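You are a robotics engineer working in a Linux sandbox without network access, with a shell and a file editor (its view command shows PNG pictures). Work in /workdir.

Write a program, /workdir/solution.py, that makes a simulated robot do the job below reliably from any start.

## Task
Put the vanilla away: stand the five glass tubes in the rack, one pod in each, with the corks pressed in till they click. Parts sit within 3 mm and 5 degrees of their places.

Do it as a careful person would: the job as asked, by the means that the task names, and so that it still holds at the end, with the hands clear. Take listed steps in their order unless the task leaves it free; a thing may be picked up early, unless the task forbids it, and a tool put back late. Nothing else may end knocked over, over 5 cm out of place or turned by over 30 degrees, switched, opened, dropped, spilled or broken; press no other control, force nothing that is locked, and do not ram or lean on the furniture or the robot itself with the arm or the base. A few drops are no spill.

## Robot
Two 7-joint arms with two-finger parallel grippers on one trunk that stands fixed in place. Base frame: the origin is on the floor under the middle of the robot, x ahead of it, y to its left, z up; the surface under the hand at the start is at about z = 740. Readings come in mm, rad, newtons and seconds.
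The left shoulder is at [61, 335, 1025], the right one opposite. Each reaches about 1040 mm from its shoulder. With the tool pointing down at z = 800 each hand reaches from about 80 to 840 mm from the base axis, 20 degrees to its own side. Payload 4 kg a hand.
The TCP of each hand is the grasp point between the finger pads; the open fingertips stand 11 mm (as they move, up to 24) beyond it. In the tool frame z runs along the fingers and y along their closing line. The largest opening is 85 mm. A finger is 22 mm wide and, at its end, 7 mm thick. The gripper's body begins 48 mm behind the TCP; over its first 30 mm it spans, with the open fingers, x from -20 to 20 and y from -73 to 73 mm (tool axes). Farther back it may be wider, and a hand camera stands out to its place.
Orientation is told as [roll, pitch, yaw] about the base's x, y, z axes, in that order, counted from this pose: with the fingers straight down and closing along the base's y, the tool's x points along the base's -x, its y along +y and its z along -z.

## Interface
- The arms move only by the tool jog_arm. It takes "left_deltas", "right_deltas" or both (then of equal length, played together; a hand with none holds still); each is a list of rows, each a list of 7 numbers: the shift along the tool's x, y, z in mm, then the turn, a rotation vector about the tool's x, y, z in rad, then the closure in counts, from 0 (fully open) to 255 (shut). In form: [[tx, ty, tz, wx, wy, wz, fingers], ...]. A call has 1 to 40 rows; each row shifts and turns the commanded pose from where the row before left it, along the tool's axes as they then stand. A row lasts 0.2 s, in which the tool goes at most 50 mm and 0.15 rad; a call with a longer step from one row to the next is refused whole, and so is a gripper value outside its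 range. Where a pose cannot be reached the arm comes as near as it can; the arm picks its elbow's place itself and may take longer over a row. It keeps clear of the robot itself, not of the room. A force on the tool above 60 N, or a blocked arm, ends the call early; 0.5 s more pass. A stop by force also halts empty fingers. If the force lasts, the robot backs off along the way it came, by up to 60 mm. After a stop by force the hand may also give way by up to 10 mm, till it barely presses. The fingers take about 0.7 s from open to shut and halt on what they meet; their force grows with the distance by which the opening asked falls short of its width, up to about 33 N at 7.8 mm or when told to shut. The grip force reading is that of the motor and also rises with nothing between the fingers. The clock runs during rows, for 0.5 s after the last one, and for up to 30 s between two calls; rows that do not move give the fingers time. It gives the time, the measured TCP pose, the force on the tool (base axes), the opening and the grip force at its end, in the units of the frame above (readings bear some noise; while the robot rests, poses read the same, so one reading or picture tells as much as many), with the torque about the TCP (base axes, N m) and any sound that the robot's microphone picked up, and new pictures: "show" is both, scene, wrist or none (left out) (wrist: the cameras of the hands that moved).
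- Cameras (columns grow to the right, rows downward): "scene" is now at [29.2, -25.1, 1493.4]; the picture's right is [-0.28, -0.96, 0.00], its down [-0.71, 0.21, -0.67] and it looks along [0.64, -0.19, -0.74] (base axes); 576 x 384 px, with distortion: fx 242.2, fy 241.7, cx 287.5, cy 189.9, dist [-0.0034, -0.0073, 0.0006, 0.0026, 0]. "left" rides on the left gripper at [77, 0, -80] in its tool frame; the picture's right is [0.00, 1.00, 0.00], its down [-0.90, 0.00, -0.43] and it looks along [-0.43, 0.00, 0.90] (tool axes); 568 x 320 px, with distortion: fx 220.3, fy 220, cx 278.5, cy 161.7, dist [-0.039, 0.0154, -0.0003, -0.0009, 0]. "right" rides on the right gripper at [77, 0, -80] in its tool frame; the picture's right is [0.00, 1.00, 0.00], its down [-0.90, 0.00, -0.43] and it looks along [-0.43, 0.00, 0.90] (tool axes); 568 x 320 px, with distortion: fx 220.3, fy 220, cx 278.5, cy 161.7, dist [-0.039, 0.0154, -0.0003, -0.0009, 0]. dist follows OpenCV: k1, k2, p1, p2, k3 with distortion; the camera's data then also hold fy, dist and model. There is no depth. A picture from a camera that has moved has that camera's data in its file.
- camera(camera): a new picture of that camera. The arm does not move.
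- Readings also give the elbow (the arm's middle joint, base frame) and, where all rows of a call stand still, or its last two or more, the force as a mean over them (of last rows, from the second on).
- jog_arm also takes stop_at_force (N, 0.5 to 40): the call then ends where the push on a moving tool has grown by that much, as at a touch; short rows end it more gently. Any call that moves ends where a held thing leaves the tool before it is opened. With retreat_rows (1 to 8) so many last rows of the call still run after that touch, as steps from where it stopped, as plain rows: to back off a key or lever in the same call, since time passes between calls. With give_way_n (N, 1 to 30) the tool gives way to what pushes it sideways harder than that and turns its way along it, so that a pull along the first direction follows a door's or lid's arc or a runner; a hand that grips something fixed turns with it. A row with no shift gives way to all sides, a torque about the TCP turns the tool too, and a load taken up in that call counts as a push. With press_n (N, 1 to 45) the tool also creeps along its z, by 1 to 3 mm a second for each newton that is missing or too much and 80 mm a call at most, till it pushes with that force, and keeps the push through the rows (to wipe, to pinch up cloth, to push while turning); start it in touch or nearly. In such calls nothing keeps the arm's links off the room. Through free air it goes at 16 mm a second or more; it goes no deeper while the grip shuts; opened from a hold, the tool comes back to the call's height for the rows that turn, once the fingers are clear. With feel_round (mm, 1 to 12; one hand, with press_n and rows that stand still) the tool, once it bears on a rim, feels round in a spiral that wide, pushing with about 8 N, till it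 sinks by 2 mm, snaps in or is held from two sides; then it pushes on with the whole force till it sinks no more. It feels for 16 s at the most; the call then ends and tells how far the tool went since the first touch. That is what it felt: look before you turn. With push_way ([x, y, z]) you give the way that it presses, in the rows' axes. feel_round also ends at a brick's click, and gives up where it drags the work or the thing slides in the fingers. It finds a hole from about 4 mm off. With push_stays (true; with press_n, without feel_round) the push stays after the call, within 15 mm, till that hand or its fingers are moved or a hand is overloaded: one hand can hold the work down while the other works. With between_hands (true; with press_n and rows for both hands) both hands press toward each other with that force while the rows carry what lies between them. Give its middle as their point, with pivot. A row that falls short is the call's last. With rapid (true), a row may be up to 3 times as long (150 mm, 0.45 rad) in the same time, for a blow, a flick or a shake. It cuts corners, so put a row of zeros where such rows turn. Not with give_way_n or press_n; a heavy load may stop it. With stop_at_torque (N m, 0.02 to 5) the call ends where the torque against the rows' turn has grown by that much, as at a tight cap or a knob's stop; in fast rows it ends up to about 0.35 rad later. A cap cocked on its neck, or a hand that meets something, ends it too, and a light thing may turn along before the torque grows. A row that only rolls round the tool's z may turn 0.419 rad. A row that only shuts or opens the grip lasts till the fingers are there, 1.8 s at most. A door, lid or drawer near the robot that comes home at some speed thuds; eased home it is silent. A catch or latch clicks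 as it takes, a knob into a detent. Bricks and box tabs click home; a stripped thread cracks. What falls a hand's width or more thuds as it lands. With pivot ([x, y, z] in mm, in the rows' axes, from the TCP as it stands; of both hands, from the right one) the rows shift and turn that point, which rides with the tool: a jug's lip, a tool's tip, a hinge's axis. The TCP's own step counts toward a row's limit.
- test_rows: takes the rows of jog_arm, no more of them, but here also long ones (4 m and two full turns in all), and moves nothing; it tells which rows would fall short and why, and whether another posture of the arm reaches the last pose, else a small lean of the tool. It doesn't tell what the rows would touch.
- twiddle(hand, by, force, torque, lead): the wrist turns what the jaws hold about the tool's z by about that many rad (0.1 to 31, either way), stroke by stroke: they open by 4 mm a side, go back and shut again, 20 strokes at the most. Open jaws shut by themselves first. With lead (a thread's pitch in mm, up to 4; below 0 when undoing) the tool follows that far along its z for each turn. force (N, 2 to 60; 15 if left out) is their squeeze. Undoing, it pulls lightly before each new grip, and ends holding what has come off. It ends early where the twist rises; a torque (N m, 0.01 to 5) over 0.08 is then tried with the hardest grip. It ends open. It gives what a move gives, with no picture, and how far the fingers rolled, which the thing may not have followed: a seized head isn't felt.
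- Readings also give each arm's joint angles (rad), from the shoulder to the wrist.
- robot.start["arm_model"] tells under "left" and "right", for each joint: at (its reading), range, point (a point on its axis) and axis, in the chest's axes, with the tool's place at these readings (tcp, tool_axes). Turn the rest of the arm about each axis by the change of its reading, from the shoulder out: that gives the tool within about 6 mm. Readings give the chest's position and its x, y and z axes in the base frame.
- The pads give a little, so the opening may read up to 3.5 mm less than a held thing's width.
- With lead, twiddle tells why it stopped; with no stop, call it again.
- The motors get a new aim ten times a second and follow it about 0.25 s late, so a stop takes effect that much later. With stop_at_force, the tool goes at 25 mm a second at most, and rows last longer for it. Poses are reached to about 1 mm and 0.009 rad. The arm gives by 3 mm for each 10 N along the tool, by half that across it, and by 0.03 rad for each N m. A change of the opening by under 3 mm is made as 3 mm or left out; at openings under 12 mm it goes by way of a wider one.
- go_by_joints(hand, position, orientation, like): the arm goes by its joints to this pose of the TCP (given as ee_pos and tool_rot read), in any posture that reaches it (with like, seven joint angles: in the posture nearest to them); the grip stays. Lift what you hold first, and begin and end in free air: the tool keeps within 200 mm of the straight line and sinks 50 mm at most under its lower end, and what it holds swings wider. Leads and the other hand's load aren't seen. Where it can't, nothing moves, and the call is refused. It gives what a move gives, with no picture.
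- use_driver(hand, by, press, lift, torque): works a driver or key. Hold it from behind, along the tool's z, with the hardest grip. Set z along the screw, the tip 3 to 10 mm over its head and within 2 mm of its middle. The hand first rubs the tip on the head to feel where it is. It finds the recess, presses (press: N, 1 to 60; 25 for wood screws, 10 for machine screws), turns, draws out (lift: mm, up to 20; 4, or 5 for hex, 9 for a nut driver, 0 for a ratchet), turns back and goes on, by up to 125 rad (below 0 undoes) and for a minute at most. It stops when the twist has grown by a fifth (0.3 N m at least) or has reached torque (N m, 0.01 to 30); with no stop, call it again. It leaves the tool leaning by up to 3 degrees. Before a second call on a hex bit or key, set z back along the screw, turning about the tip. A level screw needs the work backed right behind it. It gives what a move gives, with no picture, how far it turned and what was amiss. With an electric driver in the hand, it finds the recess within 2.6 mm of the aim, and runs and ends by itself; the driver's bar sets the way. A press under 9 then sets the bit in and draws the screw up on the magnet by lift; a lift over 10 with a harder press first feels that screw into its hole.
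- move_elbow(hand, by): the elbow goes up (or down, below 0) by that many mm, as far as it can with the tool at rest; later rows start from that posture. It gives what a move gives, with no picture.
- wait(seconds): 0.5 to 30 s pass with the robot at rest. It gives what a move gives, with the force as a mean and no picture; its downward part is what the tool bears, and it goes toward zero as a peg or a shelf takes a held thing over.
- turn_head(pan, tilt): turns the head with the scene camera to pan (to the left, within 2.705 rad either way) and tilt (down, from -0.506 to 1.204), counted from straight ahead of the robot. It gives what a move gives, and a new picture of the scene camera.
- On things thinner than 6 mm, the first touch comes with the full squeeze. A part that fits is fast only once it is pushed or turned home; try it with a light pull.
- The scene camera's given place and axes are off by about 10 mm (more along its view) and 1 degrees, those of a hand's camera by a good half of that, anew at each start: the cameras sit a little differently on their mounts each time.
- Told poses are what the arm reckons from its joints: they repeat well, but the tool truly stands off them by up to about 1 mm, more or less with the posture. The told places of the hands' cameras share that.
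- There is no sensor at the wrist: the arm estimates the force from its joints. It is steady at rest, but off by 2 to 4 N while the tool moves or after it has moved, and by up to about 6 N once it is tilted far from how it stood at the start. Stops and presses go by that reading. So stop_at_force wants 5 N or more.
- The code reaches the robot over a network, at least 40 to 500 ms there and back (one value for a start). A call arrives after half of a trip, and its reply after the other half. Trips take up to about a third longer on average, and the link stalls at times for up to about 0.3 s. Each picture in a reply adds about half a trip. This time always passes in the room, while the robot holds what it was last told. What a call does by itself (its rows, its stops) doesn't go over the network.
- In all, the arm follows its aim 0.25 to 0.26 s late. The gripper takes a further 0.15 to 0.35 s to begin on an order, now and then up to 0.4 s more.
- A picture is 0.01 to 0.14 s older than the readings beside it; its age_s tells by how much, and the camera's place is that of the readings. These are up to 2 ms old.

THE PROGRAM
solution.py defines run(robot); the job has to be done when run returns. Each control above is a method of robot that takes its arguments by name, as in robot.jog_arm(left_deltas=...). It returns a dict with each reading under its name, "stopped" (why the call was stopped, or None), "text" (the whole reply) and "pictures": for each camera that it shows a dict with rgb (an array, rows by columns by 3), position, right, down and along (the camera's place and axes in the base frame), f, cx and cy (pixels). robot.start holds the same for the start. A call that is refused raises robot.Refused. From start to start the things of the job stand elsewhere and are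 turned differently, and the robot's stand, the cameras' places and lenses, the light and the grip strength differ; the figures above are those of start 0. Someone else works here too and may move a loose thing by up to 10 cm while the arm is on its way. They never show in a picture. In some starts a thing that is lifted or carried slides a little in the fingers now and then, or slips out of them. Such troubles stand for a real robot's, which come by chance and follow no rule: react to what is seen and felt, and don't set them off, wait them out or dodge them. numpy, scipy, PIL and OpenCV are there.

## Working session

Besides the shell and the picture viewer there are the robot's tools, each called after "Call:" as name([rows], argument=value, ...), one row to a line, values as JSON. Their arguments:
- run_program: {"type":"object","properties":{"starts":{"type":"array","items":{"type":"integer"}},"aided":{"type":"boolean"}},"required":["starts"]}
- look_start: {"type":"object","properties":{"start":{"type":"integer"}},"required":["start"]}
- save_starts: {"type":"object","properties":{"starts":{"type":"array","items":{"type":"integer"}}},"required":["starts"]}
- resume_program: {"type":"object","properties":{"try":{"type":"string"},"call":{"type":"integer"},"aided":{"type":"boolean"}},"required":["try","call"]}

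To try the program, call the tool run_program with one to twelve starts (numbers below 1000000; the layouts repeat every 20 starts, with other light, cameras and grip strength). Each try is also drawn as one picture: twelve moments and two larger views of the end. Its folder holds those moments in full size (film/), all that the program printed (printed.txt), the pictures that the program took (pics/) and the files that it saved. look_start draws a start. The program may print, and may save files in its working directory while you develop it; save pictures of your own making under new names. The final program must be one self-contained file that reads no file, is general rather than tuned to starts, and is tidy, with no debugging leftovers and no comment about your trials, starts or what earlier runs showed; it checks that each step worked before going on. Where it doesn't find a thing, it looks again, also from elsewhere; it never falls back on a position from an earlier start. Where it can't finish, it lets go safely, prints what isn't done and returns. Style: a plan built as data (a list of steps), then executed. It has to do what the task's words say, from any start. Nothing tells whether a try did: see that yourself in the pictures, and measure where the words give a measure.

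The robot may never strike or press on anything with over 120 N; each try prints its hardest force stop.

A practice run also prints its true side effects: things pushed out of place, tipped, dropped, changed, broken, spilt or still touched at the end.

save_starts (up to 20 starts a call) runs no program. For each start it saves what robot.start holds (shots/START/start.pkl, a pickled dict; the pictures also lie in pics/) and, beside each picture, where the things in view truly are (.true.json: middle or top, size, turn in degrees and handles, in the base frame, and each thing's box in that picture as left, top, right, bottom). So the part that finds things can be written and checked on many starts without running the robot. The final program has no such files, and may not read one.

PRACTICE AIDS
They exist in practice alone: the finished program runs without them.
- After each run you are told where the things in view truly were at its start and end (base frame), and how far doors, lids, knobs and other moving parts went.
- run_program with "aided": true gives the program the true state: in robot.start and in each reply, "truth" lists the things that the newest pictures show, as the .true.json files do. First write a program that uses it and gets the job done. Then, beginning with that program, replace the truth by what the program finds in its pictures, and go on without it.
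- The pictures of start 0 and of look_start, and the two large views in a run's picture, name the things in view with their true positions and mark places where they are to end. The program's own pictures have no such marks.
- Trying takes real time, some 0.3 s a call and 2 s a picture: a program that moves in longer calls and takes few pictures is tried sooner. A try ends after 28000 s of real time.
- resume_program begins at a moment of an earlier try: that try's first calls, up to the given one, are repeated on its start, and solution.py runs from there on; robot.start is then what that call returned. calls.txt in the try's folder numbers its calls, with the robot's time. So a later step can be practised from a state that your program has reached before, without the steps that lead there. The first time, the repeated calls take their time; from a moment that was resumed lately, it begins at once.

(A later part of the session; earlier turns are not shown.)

```bash
cd /workdir && wc -l src/*.py && cat build.sh && cat src/a_geometry.py src/b_things.py src/c_arm.py
```

```text
   73 src/a_geometry.py
  184 src/b_things.py
  257 src/c_arm.py
  143 src/d_view.py
  178 src/e_find.py
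  149 src/f_scene.py
  121 src/g_grasp.py
  346 src/h_job.py
 1451 total
#!/bin/sh
# build.sh [dev]: joins the sources to solution.py; "dev" appends the logging wrapper
cd /workdir && cat src/[a-w]_*.py > solution.py && [ "$1" = dev ] && cat dev/spy.py >> solution.py
python -m pyflakes solution.py 2>/dev/null; python -c "import ast;ast.parse(open('/workdir/solution.py').read())" && wc -l /workdir/solution.py
import math
import warnings
from contextlib import suppress
from dataclasses import dataclass, replace
from functools import cached_property, lru_cache
from itertools import product

import cv2
import numpy as np
from scipy.spatial.transform import Rotation

X, Y, UP = np.eye(3)
SIDES = ("left", "right")


class Setback(Exception):
    """A step did not work out; it may be tried again."""


class Lost(Setback):
    """Something is not where it was thought to be, so the table has to be surveyed again."""


# ---------------------------------------------------------------- geometry

def unit(v):
    v = np.asarray(v, float)
    return v / np.maximum(np.linalg.norm(v, axis=-1, keepdims=True), 1e-9)


def dist(a, b):
    return float(np.linalg.norm(np.subtract(a, b)))


def heading(deg):
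    return np.array([math.cos(math.radians(deg)), math.sin(math.radians(deg)), 0.0])


def azimuth(v):
    return math.degrees(math.atan2(v[1], v[0]))


def angle(a, b):
    return math.degrees(math.acos(np.clip(unit(a) @ unit(b), -1, 1)))


def spin(vector):
    """The rotation matrix of a rotation vector."""
    return cv2.Rodrigues(np.asarray(vector, float))[0]


def spin_of(matrix):
    return Rotation.from_matrix(matrix).as_rotvec()


def apart(A, B):
    """The angle in degrees between two orientations."""
    return math.degrees(np.linalg.norm(spin_of(A.T @ B)))


def turn(axis, deg):
    return spin(unit(axis) * math.radians(deg))


def at_height(p, z):
    return np.array([p[0], p[1], z], float)


def tool_axes(az, tilt=0.0, roll=0.0):
    """Fingers leaning `tilt` from straight down toward `az`; at no roll the camera is on that side."""
    t, h = math.radians(tilt), heading(az)
    z, x = h * math.sin(t) - UP * math.cos(t), h * math.cos(t) + UP * math.sin(t)
    return np.column_stack([x, np.cross(z, x), z]) @ turn(UP, roll)


# ---------------------------------------------------------------- the things (mm)

TABLE, BOARD = 740.0, 750.0
HOLE_PITCH, RACK_TOP, RACK_FLOOR, MOUTH = 48.0, 88.0, 18.0, 178.0
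HALF_LENGTH = {"tube": 80.0, "pod": 67.0, "cork": 13.5}
RADIUS = {"tube": 11.7, "pod": 4.0, "cork": 13.3}
BOW = {"tube": 0.0, "pod": 3.4, "cork": 0.0}
FLATNESS = {"tube": 1.0, "pod": 0.6, "cork": 1.0}

# A part's outline as (place along the axis, radius), and the rings round it that show as edges.
PROFILE = {"tube": ((-80, 8.5), (-76, 11.9), (0, 12.0), (80, 12.2)),
           "pod": ((-67, 1.2), (-60, 2.2), (-50, 3.5), (-30, 4.3), (30, 4.3), (50, 3.5), (60, 2.2), (67, 1.2)),
           "cork": ((-13.5, 8.3), (-10, 9.3), (-2.5, 9.6), (-2.4, 13.3), (11, 13.3), (13.5, 12.1))}
RINGS = {"tube": ((-80, 8.5), (34, 12.4), (48.6, 12.4), (80, 12.0)),
         "pod": ((-67, 1.2), (67, 1.2)),
         "cork": ((-13.5, 8.3), (-2.4, 13.3), (13.5, 12.1))}

# A fixture's boxes as (middle, half size); its x points away from the robot. The first ones show as edges.
BOXES = {"rack": (((0, 0, 83.5), (22, 135, 4.5)), ((0, 0, 9), (45, 135, 9)), ((0, 0, 21), (22, 135, 3)),
                  ((0, 129, 48.5), (22, 6, 30.5)), ((0, -129, 48.5), (22, 6, 30.5))),
         "table": (((0, 0, -50), (350, 600, 50)),),
         "tray": (((0, 0, 5), (104, 137, 5)),),
         "board": (((0, 0, 5), (129, 130, 5)), ((85, 0, 16), (4, 118, 6)), ((-3, 0, 16), (4, 118, 6))),
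         "card": (((0, 0, 1), (0, 212, 0)), ((90, 0, 30), (90, 220, 30)), ((110, 0, 90), (70, 220, 30)),
                  ((130, 0, 190), (50, 220, 70)))}
EDGED_BOXES = {"rack": 2, "table": 1, "tray": 1, "board": 3, "card": 1}


def solid_gap(excess):
    return np.linalg.norm(np.maximum(excess, 0), axis=-1) + np.minimum(excess.max(axis=-1), 0)


def line_edge(a, b, pitch):
    """Points along a straight edge, each with its tangent."""
    n = max(1, round(dist(a, b) / pitch))
    points = a + np.outer((np.arange(n) + 0.5) / n, np.subtract(b, a))
    return np.stack([points, np.tile(unit(np.subtract(b, a)), (n, 1))], 1)


def ring_edge(centre, radius, u, v, n):
    a = np.arange(n)[:, None] * 2 * math.pi / n
    return np.stack([centre + radius * (np.cos(a) * u + np.sin(a) * v), np.cos(a) * v - np.sin(a) * u], 1)


@lru_cache(maxsize=None)
def fixture_edges(kind):
    edges = []
    for middle, half in BOXES[kind][:EDGED_BOXES[kind]]:
        for axis, signs in product(range(3), product((1, -1), repeat=2)):
            ends = [middle + np.insert(signs, axis, end) * np.array(half, float) for end in (-1, 1)]
            edges += [line_edge(*ends, 6.0)] if half[axis] else []
    if kind == "rack":
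        edges += [ring_edge([0, k * HOLE_PITCH, RACK_TOP], 14.5, *np.eye(3)[:2], 20) for k in range(-2, 3)]
    return np.vstack(edges)


@dataclass(eq=False)
class Fixture:
    """The rack, tray, board or card; `centre` is the middle of its foot, `normal` the azimuth of its x."""
    kind: str
    centre: np.ndarray
    normal: float

    def axes(self):
        return turn(UP, self.normal)

    def hole(self, k, height=RACK_TOP):
        """A point on the axis of the rack's hole k, counted from the right."""
        return self.centre + self.axes() @ [0, (k - 2) * HOLE_PITCH, height]

    def shifted(self, x):
        return Fixture(self.kind, self.centre + x[:3], self.normal + x[5])

    def toward(self, other, share):
        return self.shifted(share * np.r_[other.centre - self.centre, 0, 0, other.normal - self.normal])

    def gap(self, points):
        local = (points - self.centre) @ self.axes()
        return np.min([solid_gap(np.abs(local - middle) - half) for middle, half in BOXES[self.kind]], 0)

    def edges(self, eye):
        return fixture_edges(self.kind) @ self.axes().T + [self.centre, np.zeros(3)]

    def face(self):
        """The height of the edges that mark it out from above."""
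        middle, half = BOXES[self.kind][0]
        return self.centre[2] + middle[2] + half[2]


@dataclass(eq=False)
class Part:
    """A tube, pod or cork. `axis` points to the end that belongs on top, `side` is where a pod's ends bend to."""
    kind: str
    centre: np.ndarray
    axis: np.ndarray
    side: np.ndarray

    @classmethod
    def resting(cls, kind, centre, az=0.0, tilt=0.0):
        return cls(kind, np.array(centre, float), turn(heading(az + 90), tilt) @ UP, heading(az + 90))

    def along(self, s):
        bow = BOW[self.kind] * (np.square(s) / HALF_LENGTH[self.kind] ** 2 - 0.1)
        return self.centre + np.multiply.outer(s, self.axis) + np.multiply.outer(bow, self.side)

    @property
    def az(self):
        return azimuth(self.side) - 90

    @property
    def lying(self):
        return abs(self.axis[2]) < 0.8

    @property
    def foot(self):
        return self.along(-HALF_LENGTH[self.kind])

    @property
    def top(self):
        return self.along(HALF_LENGTH[self.kind])

    def from_tool(self, p, R):
        return Part(self.kind, p + R @ self.centre, R @ self.axis, R @ self.side)

    def to_tool(self, p, R):
        return self.from_tool(-R.T @ p, R.T)

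    def shifted(self, x):
        """Moved by x[:3] mm and turned about its middle by x[3:] degrees."""
        R = spin(np.radians(x[3:]))
        return Part(self.kind, self.centre + x[:3], R @ self.axis, R @ self.side)

    def pivoted(self, s, R):
        """Turned by R about the place s on its axis."""
        pivot = self.along(s)
        return self.from_tool(pivot - R @ pivot, R)

    def section(self):
        """The half axes of its cross-section at radius 1."""
        return np.array([self.side, np.cross(self.axis, self.side) * FLATNESS[self.kind]])

    def gap(self, points):
        s = (points - self.centre) @ self.axis
        across = np.linalg.norm((points - self.along(s)) @ np.linalg.pinv(self.section()), axis=-1)
        return solid_gap(np.stack([across - np.interp(s, *zip(*PROFILE[self.kind])),
                                   np.abs(s) - HALF_LENGTH[self.kind]], -1))

    def cloud(self):
        half, ring = HALF_LENGTH[self.kind], ring_edge(0, RADIUS[self.kind], *self.section(), 4)[:, 0]
        return (self.along(np.linspace(-half, half, 9))[:, None] + ring).reshape(-1, 3)

    def edges(self, eye):
        """Its two flanks as seen from the eye, and its rings."""
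        half, (places, radii) = HALF_LENGTH[self.kind], zip(*PROFILE[self.kind])
        section = self.section()
        u, v = section @ (eye - self.centre) / [1, FLATNESS[self.kind] ** 2]
        facing, spread = math.atan2(v, u), math.acos(RADIUS[self.kind] / max(math.hypot(u, v), 15.0))
        s = np.linspace(1.5 - half, half - 2.5, 9 if half < 20 else 28)[:, None] + [0, 0.01]
        edges = []
        for a in (facing + spread, facing - spread):
            pair = self.along(s) + np.interp(s, places, radii)[..., None] * ([math.cos(a), math.sin(a)] @ section)
            edges.append(np.stack([pair[:, 0], unit(pair[:, 1] - pair[:, 0])], 1))
        for place, radius in RINGS[self.kind]:
            edges.append(ring_edge(self.along(place), radius, *section, max(8, 4 * math.ceil(radius / 2))))
        return np.vstack(edges)

    def face(self):
        """The height of the edges that mark it out from above."""
        return self.centre[2] + HALF_LENGTH[self.kind] * (abs(self.axis[2]) > 0.9)


@dataclass(eq=False)
class Limb:
    """A rod with round ends that stands for a piece of an arm."""
    start: np.ndarray
    end: np.ndarray
    radius: float

    def gap(self, points):
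        span = self.end - self.start
        s = np.clip((points - self.start) @ span / (span @ span), 0, 1)
        return np.linalg.norm(points - self.start - s[..., None] * span, axis=-1) - self.radius


# ---------------------------------------------------------------- the arms

TOOL_AT_REST = np.diag([-1.0, 1.0, -1.0])
MIRROR = {"left": np.eye(3), "right": np.diag([1.0, -1.0, 1.0])}
OUTWARD = {"left": 1, "right": -1}
SHOULDER = np.array([60.0, 330.0, 1025.0])
UPPER_ARM, FOREARM, HAND = 421.0, 314.0, 310.0
REACH = (275.0, 722.0)
JOINT_LIMITS = np.array([2.9, 2.1, 2.9, 2.45, 2.7, 1.92, 2.8])
FULL_OPENING, FINGERTIP, PINCH = 85.0, 23.5, 14.0
TOUCH = 7.0


def arm_frames(side, q):
    """TCP, tool axes, elbow and wrist for these joint angles."""
    y = np.array([0.0, 1.0, 0.0])
    R = spin(-q[0] * UP) @ spin(q[1] * y) @ spin(q[2] * UP)
    elbow = SHOULDER + UPPER_ARM * R[:, 2]
    R = R @ spin(q[3] * y)
    wrist = elbow + FOREARM * R[:, 2]
    R = R @ spin(q[4] * UP) @ spin(q[5] * y) @ spin((q[6] + math.pi) * UP)
    M = MIRROR[side]
    return M @ (wrist + HAND * R[:, 2]), M @ R @ M, M @ elbow, M @ wrist


def posture(side, p, R):
    """Comfortable joint angles for a pose, with the elbow up and out; None if there are none."""
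    def twist(a, b, about):
        return math.atan2(np.cross(a, b) @ about, a @ b)

    M = MIRROR[side]
    p, R = M @ p, M @ R @ M
    z = R[:, 2]
    wrist = p - z * HAND
    span, line = dist(wrist, SHOULDER), unit(wrist - SHOULDER)
    if not REACH[0] - 1 <= span <= REACH[1] + 1:
        return None
    along = (UPPER_ARM ** 2 - FOREARM ** 2 + span ** 2) / (2 * span)
    up = unit(UP - line * line[2]) * math.sqrt(UPPER_ARM ** 2 - along ** 2)
    for swivel in (30, 45, 15, 60):
        elbow = SHOULDER + line * along + turn(line, -swivel) @ up
        upper, fore = unit(elbow - SHOULDER), unit(wrist - elbow)
        hinge2, hinge4 = unit(np.cross(UP, upper)), unit(np.cross(upper, fore))
        options = []
        for bend in (1, -1):
            hinge6 = bend * unit(np.cross(fore, z))
            q = np.array([-math.atan2(upper[1], upper[0]), math.acos(upper[2]), twist(hinge2, hinge4, upper),
                          math.acos(upper @ fore), twist(hinge4, hinge6, fore),
                          bend * math.radians(angle(fore, z)), twist(hinge6, -R[:, 1], z)])
            if np.all(np.abs(q) < JOINT_LIMITS):
                options.append(q)
        if options:
            return min(options, key=lambda q: 2 * q[4] ** 2 + q[6] ** 2)
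    return None


def within_reach(side, p, R):
    """The place p, moved level toward or away from the shoulder as far as the arm's reach asks."""
    offset = p - R[:, 2] * HAND - MIRROR[side] @ SHOULDER
    level = np.linalg.norm(offset[:2])
    limits = np.sqrt(np.maximum(np.square(REACH) - offset[2] ** 2, 0))
    return p + at_height(offset, 0) * (np.clip(level, *limits) / level - 1)


def shift_joints(side, q, p):
    """Joint angles like q that put the TCP at p; only shoulder and elbow change."""
    q, free = q.copy(), [0, 1, 3]
    for _ in range(15):
        here = arm_frames(side, q)[0]
        if dist(here, p) < 1:
            break
        J = np.column_stack([arm_frames(side, q + 1e-3 * np.eye(7)[i])[0] - here for i in free]) * 1e3
        q[free] += np.clip(np.linalg.solve(J.T @ J + 100 * np.eye(3), J.T @ (p - here)), -0.2, 0.2)
    return q


def straight(start, end, step):
    """Poses along a straight move, without the first."""
    (p0, R0), (p1, R1) = start, end
    w = spin_of(R0.T @ R1)
    n = max(1, math.ceil(max(dist(p0, p1) / step, np.linalg.norm(w) / 0.13)))
    return [(p0 + (p1 - p0) * i / n, R0 @ spin(w * i / n)) for i in range(1, n + 1)]


@lru_cache(maxsize=None)
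def hand_cloud(opening):
    """Points on the surface of a hand with its camera, in the tool frame."""
    def block(x, y, z, pitch=11.0):
        grids = [np.linspace(a, b, 1 + math.ceil(abs(b - a) / pitch)) for a, b in (x, y, z)]
        points = np.stack(np.meshgrid(*grids), -1).reshape(-1, 3)
        return points[((points == points.min(0)) | (points == points.max(0))).any(1)]

    w = opening / 2
    link = np.linspace([0, w + 31, -25], [0, 62 + w / 6, -72], 6)
    finger = np.vstack([block((-11, 11), (w, w + 7), (12, FINGERTIP)), block((-11, 11), (w, w + 11), (-15, 12)),
                        block((-14, 14), (w, w + 31), (-35, -20), 14), link + [8, 0, 0], link - [8, 0, 0]])
    wrist = [heading(a) * (38 if z > -140 else 46) + UP * z for a in range(0, 360, 24) for z in range(-310, -90, 21)]
    return np.vstack([finger, finger * [1, -1, 1], block((-20, 20), (-42, 42), (-100, -48), 16), wrist,
                      block((62, 100), (-18, 18), (-122, -86), 14), block((45, 87), (-48, 48), (-178, -148), 16),
                      block((-57, -35), (-20, 20), (-127, -86), 14)])


def clearances(poses, cloud, obstacles):
    """For each pose, the least gap between a cloud of points that rides with it and the obstacles."""
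    points = np.array([p + cloud @ R.T for p, R in poses]).reshape(-1, len(cloud), 3)
    return np.min([np.full(len(poses), math.inf)] + [thing.gap(points).min(-1) for thing in obstacles], 0)


def clearance(poses, cloud, obstacles):
    return clearances(poses, cloud, obstacles).min(initial=math.inf)


class Arm:
    """One arm. It keeps track of the commanded pose, which the rows of jog_arm build on."""

    def __init__(self, robot, side):
        self.robot, self.side, self.reply = robot, side, robot.start
        self.aim, self.opening = self.pose(), FULL_OPENING
        self.held, self.mount, self.heard = None, np.zeros(6), ""

    def read(self, name):
        return np.array(self.reply[f"{self.side}_{name}"], float)

    def pose(self):
        return self.read("ee_pos"), Rotation.from_euler("xyz", self.read("tool_rot")).as_matrix() @ TOOL_AT_REST

    def is_at(self, p, R, mm, degrees):
        return dist(self.pose()[0], p) < mm and apart(self.pose()[1], R) < degrees

    def cloud(self, opening=None):
        if self.held is None:
            return hand_cloud(round(self.opening if opening is None else opening))
        return np.vstack([hand_cloud(round(2 * RADIUS[self.held.kind])), self.held.cloud()])

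    def limbs(self):
        p, R = self.pose()
        wrist = p - R[:, 2] * HAND
        spread = R[:, 1] * max(28.0, float(self.read("width")) / 2)
        limbs = [Limb(self.read("elbow"), wrist, 52), Limb(wrist, p - R[:, 2] * 110, 48),
                 Limb(p + R @ [-35, 0, -105], p + R @ [78, 0, -105], 30),
                 Limb(p + R @ [65, -28, -163], p + R @ [65, 28, -163], 28),
                 Limb(p - R[:, 2] * 60 + spread, p - R[:, 2] * 60 - spread, 40),
                 Limb(p - R[:, 2] * 60, p + R[:, 2] * 5, 24)]
        return limbs + ([self.held.from_tool(p, R)] if self.held else [])

    def take_reply(self, reply, aim=None):
        """Note where a move to `aim`, or one that found its own way, has left the arm. Tells if it ended at a touch."""
        self.reply, stopped = reply, reply["stopped"] or ""
        self.heard += str(reply.get("heard") or "")
        touched = aim is not None and "row's line" in stopped
        if touched:
            way = unit(aim[0] - self.aim[0])
            self.aim = self.aim[0] + way * (way @ (self.pose()[0] - self.aim[0])), aim[1]
        else:
            self.aim = self.pose() if stopped or aim is None else aim
        if self.held and self.read("width") < RADIUS[self.held.kind] / 2:
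            kind, self.held = self.held.kind, None
            raise Lost(f"the {kind} slipped out of the {self.side} hand")
        if stopped and aim is not None and not touched:
            raise Lost(stopped)
        return touched

    def jog(self, steps, **options):
        closure = round(255 * (1 - self.opening / FULL_OPENING))
        return self.robot.jog_arm(**{f"{self.side}_deltas": [[*step, closure] for step in steps]}, **options)

    def follow(self, poses, **options):
        """Go through the poses, a row each, till a touch if one is asked for."""
        for first in range(0, len(poses), 40):
            chunk = poses[first:first + 40]
            steps = [np.r_[R0.T @ (p1 - p0), spin_of(R0.T @ R1)].tolist()
                     for (p0, R0), (p1, R1) in zip([self.aim, *chunk], chunk)]
            if self.take_reply(self.jog(steps, **options), chunk[-1]):
                break

    def by_joints(self, p, R, q):
        """Take the posture q at this pose, if the robot finds a way there."""
        with warnings.catch_warnings(), suppress(self.robot.Refused):
            warnings.simplefilter("ignore")
            angles = Rotation.from_matrix(R @ TOOL_AT_REST).as_euler("xyz")
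            self.take_reply(self.robot.go_by_joints(hand=self.side, position=p.tolist(), orientation=angles.tolist(),
                                                    like=q.tolist()), (p, R))

    def shift(self, offset):
        self.follow(straight(self.aim, (self.aim[0] + offset, self.aim[1]), 30.0))

    def steer(self, p, R):
        """Go to a pose nearby, and make up for what the arm misses it by."""
        self.follow(straight(self.aim, (p, R), 20.0) + [(p, R)])
        for _ in range(3):
            if self.is_at(p, R, 0.8, 0.6):
                break
            here, axes = self.pose()
            aim = self.aim[0] + p - here, R @ axes.T @ self.aim[1]
            if self.is_at(p, R, 8, 5):
                self.follow(straight(self.aim, aim, 20.0) + [aim])
        if not self.is_at(p, R, 2.5, 2):
            raise Setback(f"the {self.side} arm does not reach its pose")

    def feel_down(self, drop, step=8.0):
        """Go down till a touch, by `drop` at the most. Tells how much of that was left."""
        bottom = self.pose()[0][2] - drop
        self.follow(straight(self.aim, (self.aim[0] - UP * drop, self.aim[1]), step), stop_at_force=TOUCH)
        return self.pose()[0][2] - bottom

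    def feel_round(self):
        """Bearing on a rim, feel round for the hole and sink into it. Tells how far it sank."""
        p, R = self.pose()
        self.take_reply(self.jog([[0] * 6] * 2, press_n=9, feel_round=4, push_way=(R.T @ -UP).tolist()))
        return p[2] - self.pose()[0][2]

    def grip(self, opening):
        self.opening = opening
        self.follow([self.aim])
        return float(self.read("width"))

    def look(self):
        self.follow([self.aim])
        picture = self.robot.camera(camera=self.side)["pictures"][self.side]
        return View(picture, self.side, self.pose(), float(self.read("width")), self.mount)

    def sweep(self, p, R, height):
        """A way to the pose that rises to `height`, crosses while the wrist's joints turn evenly, and sinks."""
        (p0, R0), side = self.aim, self.side
        start = (within_reach(side, at_height(p0, max(p0[2], height)), R0), R0)
        end = (within_reach(side, at_height(p, max(p[2], height)), R), R)
        q0, q1 = shift_joints(side, self.read("joint angles"), start[0]), posture(side, *end)
        if q1 is None:
            return None
        if apart(R0, R) < 40 and np.abs(q1 - q0)[4:].max() < 1.5:
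            cross = straight(start, end, 45.0)
        else:
            w0, w1 = (spin_of(arm_frames(side, q)[1].T @ axes) for q, axes in ((q0, R0), (q1, R)))
            cross = [start]
            for t in np.linspace(0, 1, 9)[1:]:
                place = start[0] + (end[0] - start[0]) * t
                axes = arm_frames(side, shift_joints(side, q0 + (q1 - q0) * t, place))[1]
                cross.append((place, axes @ spin(w0 + (w1 - w0) * t)))
            cross = evenly(cross)
        rise = straight(self.aim, start, 45.0) if dist(p0, start[0]) > 1 else []
        sink = straight(end, (p, R), 40.0) if dist(p, end[0]) > 1 else []
        return rise, cross, sink


def evenly(corners):
    """Rows of even length through a list of poses, without the first."""
    legs = list(zip(corners, corners[1:]))
    cost = np.cumsum([0] + [max(dist(a[0], b[0]) / 45, np.linalg.norm(spin_of(a[1].T @ b[1])) / 0.13, 1e-6)
                            for a, b in legs])
    poses = []
    for s in np.linspace(0, cost[-1], math.ceil(cost[-1]) + 1)[1:]:
        i = min(int(np.searchsorted(cost, s)), len(legs)) - 1
        ((p0, R0), (p1, R1)), t = legs[i], (s - cost[i]) / (cost[i + 1] - cost[i])
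        poses.append((p0 + (p1 - p0) * t, R0 @ spin(spin_of(R0.T @ R1) * t)))
    return poses
```

```bash
cd /workdir && cat src/h_job.py
```

```text
# ---------------------------------------------------------------- the job

# Where each hand's camera surveys the table from, as (x, y toward the arm's own side).
LOOKOUTS = ((450, 330), (450, 110), (700, 110), (700, 330), (700, 510), (450, 510))
# How each hand's camera looks at the rack to be calibrated, as (swing, tilt, roll, distance).
CALIBRATION_LOOKS = ((20, 15, 0, 230), (40, 20, 80, 230), (30, 20, -70, 230), (50, 60, 0, 210))
PRESS_EDGE, PRESS_TILT, PRESS_LIMIT = np.array([-FINGER_HALF_WIDTH, 0, FINGERTIP]), 25, 40.0


class Job:
    """The two arms, what is known of the table, and the actions that the plan is made of."""

    def __init__(self, robot):
        self.arms = {side: Arm(robot, side) for side in SIDES}
        self.scene, self.stale, self.surveys, self.tries, self.failed_grasps = Scene(), True, 0, 0, []

    def other(self, arm):
        return next(other for other in self.arms.values() if other is not arm)

    def holder(self):
        return next((arm for arm in self.arms.values() if arm.held), None)

    def nearest_first(self, place):
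        return sorted(self.arms.values(), key=lambda arm: -OUTWARD[arm.side] * place[1])

    # moving through free air

    def way(self, arm, p, R, opening):
        """The lowest sweep to the pose that keeps clear of everything, or None. Near its ends less room will do."""
        obstacles, cloud = self.scene.obstacles() + self.other(arm).limbs(), arm.cloud(opening)
        ends = [(pose[0], clearance([pose], cloud, obstacles) - 1.5) for pose in (arm.aim, (p, R))]
        lowest = (max if self.stale else min)(p[2], arm.aim[0][2])
        for height in np.arange(lowest, max(lowest, 1120) + 21, 20):
            if legs := arm.sweep(p, R, height):
                rise, cross, sink = legs
                margins = [min(22, *(room + 0.2 * dist(place, end) for end, room in ends)) for place, _ in cross]
                if (np.all(clearances(cross, cloud, obstacles) > margins)
                        and min((place + cloud @ axes.T)[:, 2].min() for place, axes in cross) > TABLE + 55
                        and all(clearance(leg, cloud, obstacles) > min(4, room) for leg, (_, room) in zip((rise, sink), ends))):
                    return legs
        return None

    def travel(self, arm, p, R, opening=None):
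        """Sweep to the pose; the other hand, if empty, makes room first."""
        other, opening = self.other(arm), arm.opening if opening is None or arm.held else opening
        if not other.held and (clearance([(p, R), (p - UP * 80, R)], arm.cloud(opening), other.limbs()) < 25
                               or not self.way(arm, p, R, opening)):
            self.park(other)
        self.sweep(arm, p, R, opening)

    def sweep(self, arm, p, R, opening):
        legs = self.way(arm, p, R, opening)
        if legs is None:
            raise Setback(f"no free way for the {arm.side} hand")
        rise, cross, sink = legs
        arm.opening = opening
        arm.follow(rise + cross)
        q = posture(arm.side, *cross[-1])
        joints = arm.read("joint angles")
        if joints[1] < 0 or abs(joints[2] - q[2]) > 0.7 or not arm.is_at(*cross[-1], 12, 5):
            if clearance(cross[-1:], arm.cloud(), self.scene.obstacles()) > 45:
                arm.by_joints(*cross[-1], q)
        if not arm.is_at(*cross[-1], 12, 5):
            raise Setback(f"the {arm.side} arm does not reach its pose")
        arm.follow(sink)

    def park(self, arm):
        p, R = np.array([540.0, OUTWARD[arm.side] * 450, 1000]), tool_axes(0, 15)
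        if not arm.is_at(p, R, 20, 10):
            self.sweep(arm, p, R, arm.opening)

    def go_to_one_of(self, arm, poses, opening, margin=15):
        """Travel to the first of the poses that is within reach and free. Tells whether there was one."""
        other = self.other(arm)
        obstacles = self.scene.obstacles() + (other.limbs() if other.held else [])
        for p, R in poses:
            if handy(arm.side, [(p, R)], arm.cloud(opening), obstacles, margin):
                self.travel(arm, p, R, opening)
                return True
        return False

    # looking

    def survey(self):
        """Pictures of the whole table from above, each time from somewhat other places."""
        R, views = tool_axes(0, 25), []
        aside = heading(137 * self.surveys) * min(self.surveys, 1) * 30
        self.surveys += 1
        for arm, (x, y) in product(self.arms.values(), LOOKOUTS):
            eye = np.array([x, OUTWARD[arm.side] * y, 1150 if arm.held else 1085]) + aside
            if self.go_to_one_of(arm, [(within_reach(arm.side, eye - R @ CAMERA_PLACE, R), R)], FULL_OPENING):
                views.append(arm.look())
        return views

    def calibrate(self):
        """Find the rack, learn from it how the hands' cameras sit, and find everything else."""
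        self.scene, self.stale = Scene(), True
        views, racks = self.survey(), []
        rough = self.scene.fixtures["rack"] = self.scene.guesses(views, "rack")[0]
        for arm in self.arms.values():
            out, looks = OUTWARD[arm.side], []
            for swing, tilt, roll, distance in CALIBRATION_LOOKS:
                R = tool_axes(-out * (swing + 5 * self.tries), tilt, out * roll)
                p = rough.hole(2) - R @ (unit([-0.3, 0, 0.95]) * distance + CAMERA_PLACE)
                if self.go_to_one_of(arm, [(p, R), (p + UP * 30, R)], FULL_OPENING):
                    looks.append(arm.look())
            self.park(arm)
            if len(looks) < 2:
                raise Lost("the rack is out of reach")
            arm.mount, rack, support = calibrate(looks, rough)
            if support < SEEN["rack"]:
                raise Lost("the rack was not found")
            racks.append(rack)
            views += looks
        if dist(racks[0].centre, racks[1].centre) > 4:
            raise Lost("the two cameras disagree about the rack")
        for view in views:
            view.remount(self.arms[view.side].mount)
        self.scene.fixtures["rack"] = racks[0].toward(racks[1], 0.5)
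        self.scene.take_stock(views, [])
        self.stale = False

    def refresh(self):
        if self.stale:
            self.scene.take_stock(self.survey(), [arm.held.kind for arm in self.arms.values() if arm.held])
            self.stale = False

    def witness(self, arm, hole):
        """A picture of the hole from this arm's side, as a list that is empty where it can't get there."""
        out, rack, poses = OUTWARD[arm.side], self.scene.rack, []
        for distance, swing in product((185, 230), np.roll((45, 30, 60), -self.tries)):
            az = rack.normal - out * swing
            R = tool_axes(az - out * 5, 40, out * 90)
            poses.append((rack.hole(hole, RACK_TOP + 205) - heading(az) * distance - R @ CAMERA_PLACE, R))
        return [arm.look()] if self.go_to_one_of(arm, poses, 10) else []

    def is_in_place(self, arms, kind, hole):
        """Whether the first of the arms that can look at the hole sees a part in its place there."""
        for arm in arms:
            for view in self.witness(arm, hole):
                return self.scene.shows(view, kind, hole)
        raise Setback(f"hole {hole + 1} can't be looked at")

    # taking

    def choose_grasp(self, part, hole, like=None):
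        """The best grasp from which the part can go to its place, else the best at all, else None."""
        options = grasps(part, self.scene.obstacles(), like)
        options.sort(key=lambda grasp: sum(grasp.is_like(failed, 20, 5) for failed in self.failed_grasps))
        direct = (grasp for grasp in options if placing(grasp.side, grasp.held, self.scene, hole))
        return next(direct, options[0] if options else None)

    def take(self, kind, hole):
        """Pick up a part of this kind; gives the arm that holds it."""
        for part in self.scene.loose:
            if part.kind == kind and (grasp := self.choose_grasp(part, hole)):
                try:
                    return self.close_on(*self.approach(part, grasp, hole))
                except Setback:
                    self.failed_grasps.append(grasp)
                    raise
        raise Lost(f"no {kind} was found that can be taken")

    def approach(self, part, grasp, hole):
        """Look at the part from aside and from over its grasp, till the grasp stays the same. Gives part and grasp."""
        arm, R, opening = self.arms[grasp.side], grasp.R, OPENING[part.kind]
        first = OUTWARD[arm.side] * (-1) ** self.tries
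        asides = [(within_reach(arm.side, part.centre - R @ [-5, way * y, z], R), R)
                  for y, z in ((135, 115), (90, 115), (135, 160), (135, 210)) for way in (-first, first)]
        views = [arm.look()] if self.go_to_one_of(arm, asides, opening, 22) else []
        for _ in range(4):
            if views:
                part = self.scene.look_again(part, views[:1] + views[1:][-1:])
                hovered, grasp = grasp, self.choose_grasp(part, hole, grasp)
                if grasp is None:
                    raise Lost(f"the {part.kind} can't be taken where it lies")
                if len(views) > 1 and grasp.is_like(hovered, 8, 8):
                    return part, grasp
            self.travel(self.arms[grasp.side], *grasp.hover(), opening)
            views.append(self.arms[grasp.side].look())
        raise Lost(f"the {part.kind} is seen differently at each look")

    def close_on(self, part, grasp):
        arm, kind = self.arms[grasp.side], part.kind
        arm.steer(grasp.p + UP * 28, grasp.R)
        try:
            if arm.feel_down(28) > 4:
                raise Setback(f"something is in the way of the fingers at the {kind}")
            arm.steer(at_height(grasp.p, max(grasp.p[2], arm.pose()[0][2] + 0.5 * (arm.reply["stopped"] is not None))), grasp.R)
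            self.scene.check(part, arm.look())
            p, R = arm.pose()
            if not GRIP_WIDTH[kind][0] < arm.grip(0) < GRIP_WIDTH[kind][1]:
                arm.grip(OPENING[kind])
                self.scene.doubts.append(part.centre)
                raise Lost(f"the fingers did not close on a {kind}")
            self.scene.loose.remove(part)
            arm.held = pinched(grasp.held.from_tool(grasp.p, grasp.R).to_tool(p, R))
        finally:
            arm.shift(UP * 50)
        return arm

    # placing

    def line_up(self, arm, hole):
        """Bring the held part over its entry, and see how it sits in the fingers and where the rack stands."""
        swings = np.roll(SWINGS, -(self.tries // 2))
        for looks in range(5):
            pose = placing(arm.side, arm.held, self.scene, hole, swings, arm.aim[1] if looks else None)
            if pose is None:
                return False
            if looks and arm.is_at(*pose, 7, 5):
                arm.steer(*pose)
                return True
            self.travel(arm, *pose)
            views = self.witness(self.other(arm), hole) if abs(upright_tilt(arm.held)) > 35 else []
            views.append(arm.look())
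            self.scene.follow_rack(views, arm.limbs())
            arm.held = self.scene.in_hand(arm.held, arm.pose(), views, GRAB[arm.held.kind])
        raise Setback(f"the {arm.held.kind} is seen differently at each look")

    def insert(self, arm):
        """Lower the held part into its place, let go and draw back."""
        kind, top = arm.held.kind, arm.aim[0]
        beyond = {"tube": 6, "pod": 2, "cork": 4}[kind]
        short = arm.feel_down(HOVER + depth(arm.held) + beyond, 4 if kind == "cork" else 10) - beyond
        if short > 4:
            short = arm.feel_down(short + beyond, 3) - beyond if kind == "pod" else short - arm.feel_round()
        if short > 5:
            arm.shift(top - arm.aim[0])
            raise Setback(f"the {kind} met something {short:.0f} mm above its place")
        arm.held = None
        arm.grip(OPENING[kind] - 4)
        arm.shift(UP * 10 - arm.aim[1][:, 2] * 55)

    def set_down(self, arm):
        p, R = resting_place(arm, self.scene)
        self.travel(arm, within_reach(arm.side, p + UP * 60, R), R)
        arm.steer(p + UP * 25, R)
        arm.feel_down(28, 4)
        part, arm.held = arm.held.from_tool(*arm.pose()), None
        arm.grip(60)
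        arm.shift(UP * 70)
        self.scene.loose.insert(0, Part.resting(part.kind, part.centre, azimuth(part.axis), 90 * (part.axis[2] < 0.9)))

    def put(self, kind, hole):
        """Fetch a part and put it in its place; one that lies awkwardly is first set down another way."""
        arms = self.nearest_first(self.scene.rack.hole(hole))
        if (kind, hole) in self.scene.placed:
            return
        if not (self.tries and not self.holder() and self.is_in_place(arms, kind, hole)):
            self.refresh()
            arm = self.holder() or self.take(kind, hole)
            if not self.line_up(arm, hole):
                self.set_down(arm)
                raise Setback(f"the {kind} had to be set down to be taken anew")
            self.insert(arm)
            self.scene.placed.add((kind, hole))
            if kind != "cork" and not self.is_in_place([self.other(arm), arm], kind, hole):
                self.scene.placed.remove((kind, hole))
                raise Lost(f"the {kind} is not seen in its place")
        self.scene.placed.add((kind, hole))

    def press(self, hole):
        """Press a cork in with the shut fingertips till it clicks."""
        self.put("cork", hole)
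        self.refresh()
        top = self.scene.goal("cork", hole).top
        for arm, swing in product(self.nearest_first(top), SWINGS):
            R = tool_axes(self.scene.rack.normal - OUTWARD[arm.side] * swing, PRESS_TILT)
            p = top + UP * 15 - R @ PRESS_EDGE
            if handy(arm.side, [(p + UP * z, R) for z in (-10, 30)], hand_cloud(0), self.scene.obstacles(), 2):
                break
        else:
            raise Setback(f"cork {hole + 1} is out of reach")
        self.travel(arm, p + UP * 20, R, 0)
        arm.steer(p, R)
        start, idle, arm.heard = arm.aim[0], arm.read("wrist_force")[2], ""
        try:
            if abs(arm.feel_down(23, 4) - 8) > 5:
                self.scene.placed.remove(("cork", hole))
                raise Lost("the cork is not felt where it should be")
            while "snap" not in arm.heard:
                if arm.read("wrist_force")[2] - idle > PRESS_LIMIT or start[2] - arm.aim[0][2] > 45:
                    raise Setback("the cork did not click")
                arm.shift(-UP * 2.5)
        finally:
            arm.shift(start + UP * 20 - arm.aim[0])

    def let_go(self):
        if arm := self.holder():
            self.set_down(arm)

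    def withdraw(self):
        self.let_go()
        for arm in self.arms.values():
            self.park(arm)


# ---------------------------------------------------------------- the plan

TRIES = 6


@dataclass
class Step:
    name: str
    action: object
    arguments: tuple = ()
    needs: tuple = ()


def make_plan():
    """Tubes go in toward the left arm's side and pods toward the right arm's, so that the hands pass over nothing."""
    look = Step("find the rack and the parts", Job.calibrate)
    tubes = [Step(f"stand a tube in hole {k + 1}", Job.put, ("tube", k), (look,)) for k in range(5)]
    pods = [Step(f"put a pod in tube {k + 1}", Job.put, ("pod", k), (tubes[k],)) for k in range(5)]
    plan = [look, *tubes, *reversed(pods)]
    for k in range(5):
        cork = Step(f"set a cork in tube {k + 1}", Job.put, ("cork", k), (pods[k],))
        plan += [cork, Step(f"press the cork of tube {k + 1} till it clicks", Job.press, (k,), (cork,))]
    return plan + [Step("take the hands clear", Job.withdraw)]


def attempt(robot, job, step):
    """Try a step till it works or the tries are used up. Tells whether it worked."""
    for job.tries in range(TRIES):
        try:
            step.action(job, *step.arguments)
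            return True
        except (Setback, robot.Refused) as trouble:
            print(f"{step.name}: {trouble}")
            job.stale |= isinstance(trouble, Lost) or job.tries == TRIES // 2
    return False


def run(robot):
    job, plan, done = Job(robot), make_plan(), []
    for step in plan:
        if all(need in done for need in step.needs) and attempt(robot, job, step):
            done.append(step)
        else:
            attempt(robot, job, Step("let go", Job.let_go))
    missing = [step.name for step in plan if step not in done]
    print("Not done: " + "; ".join(missing) if missing else "All five tubes are filled and corked.")
```

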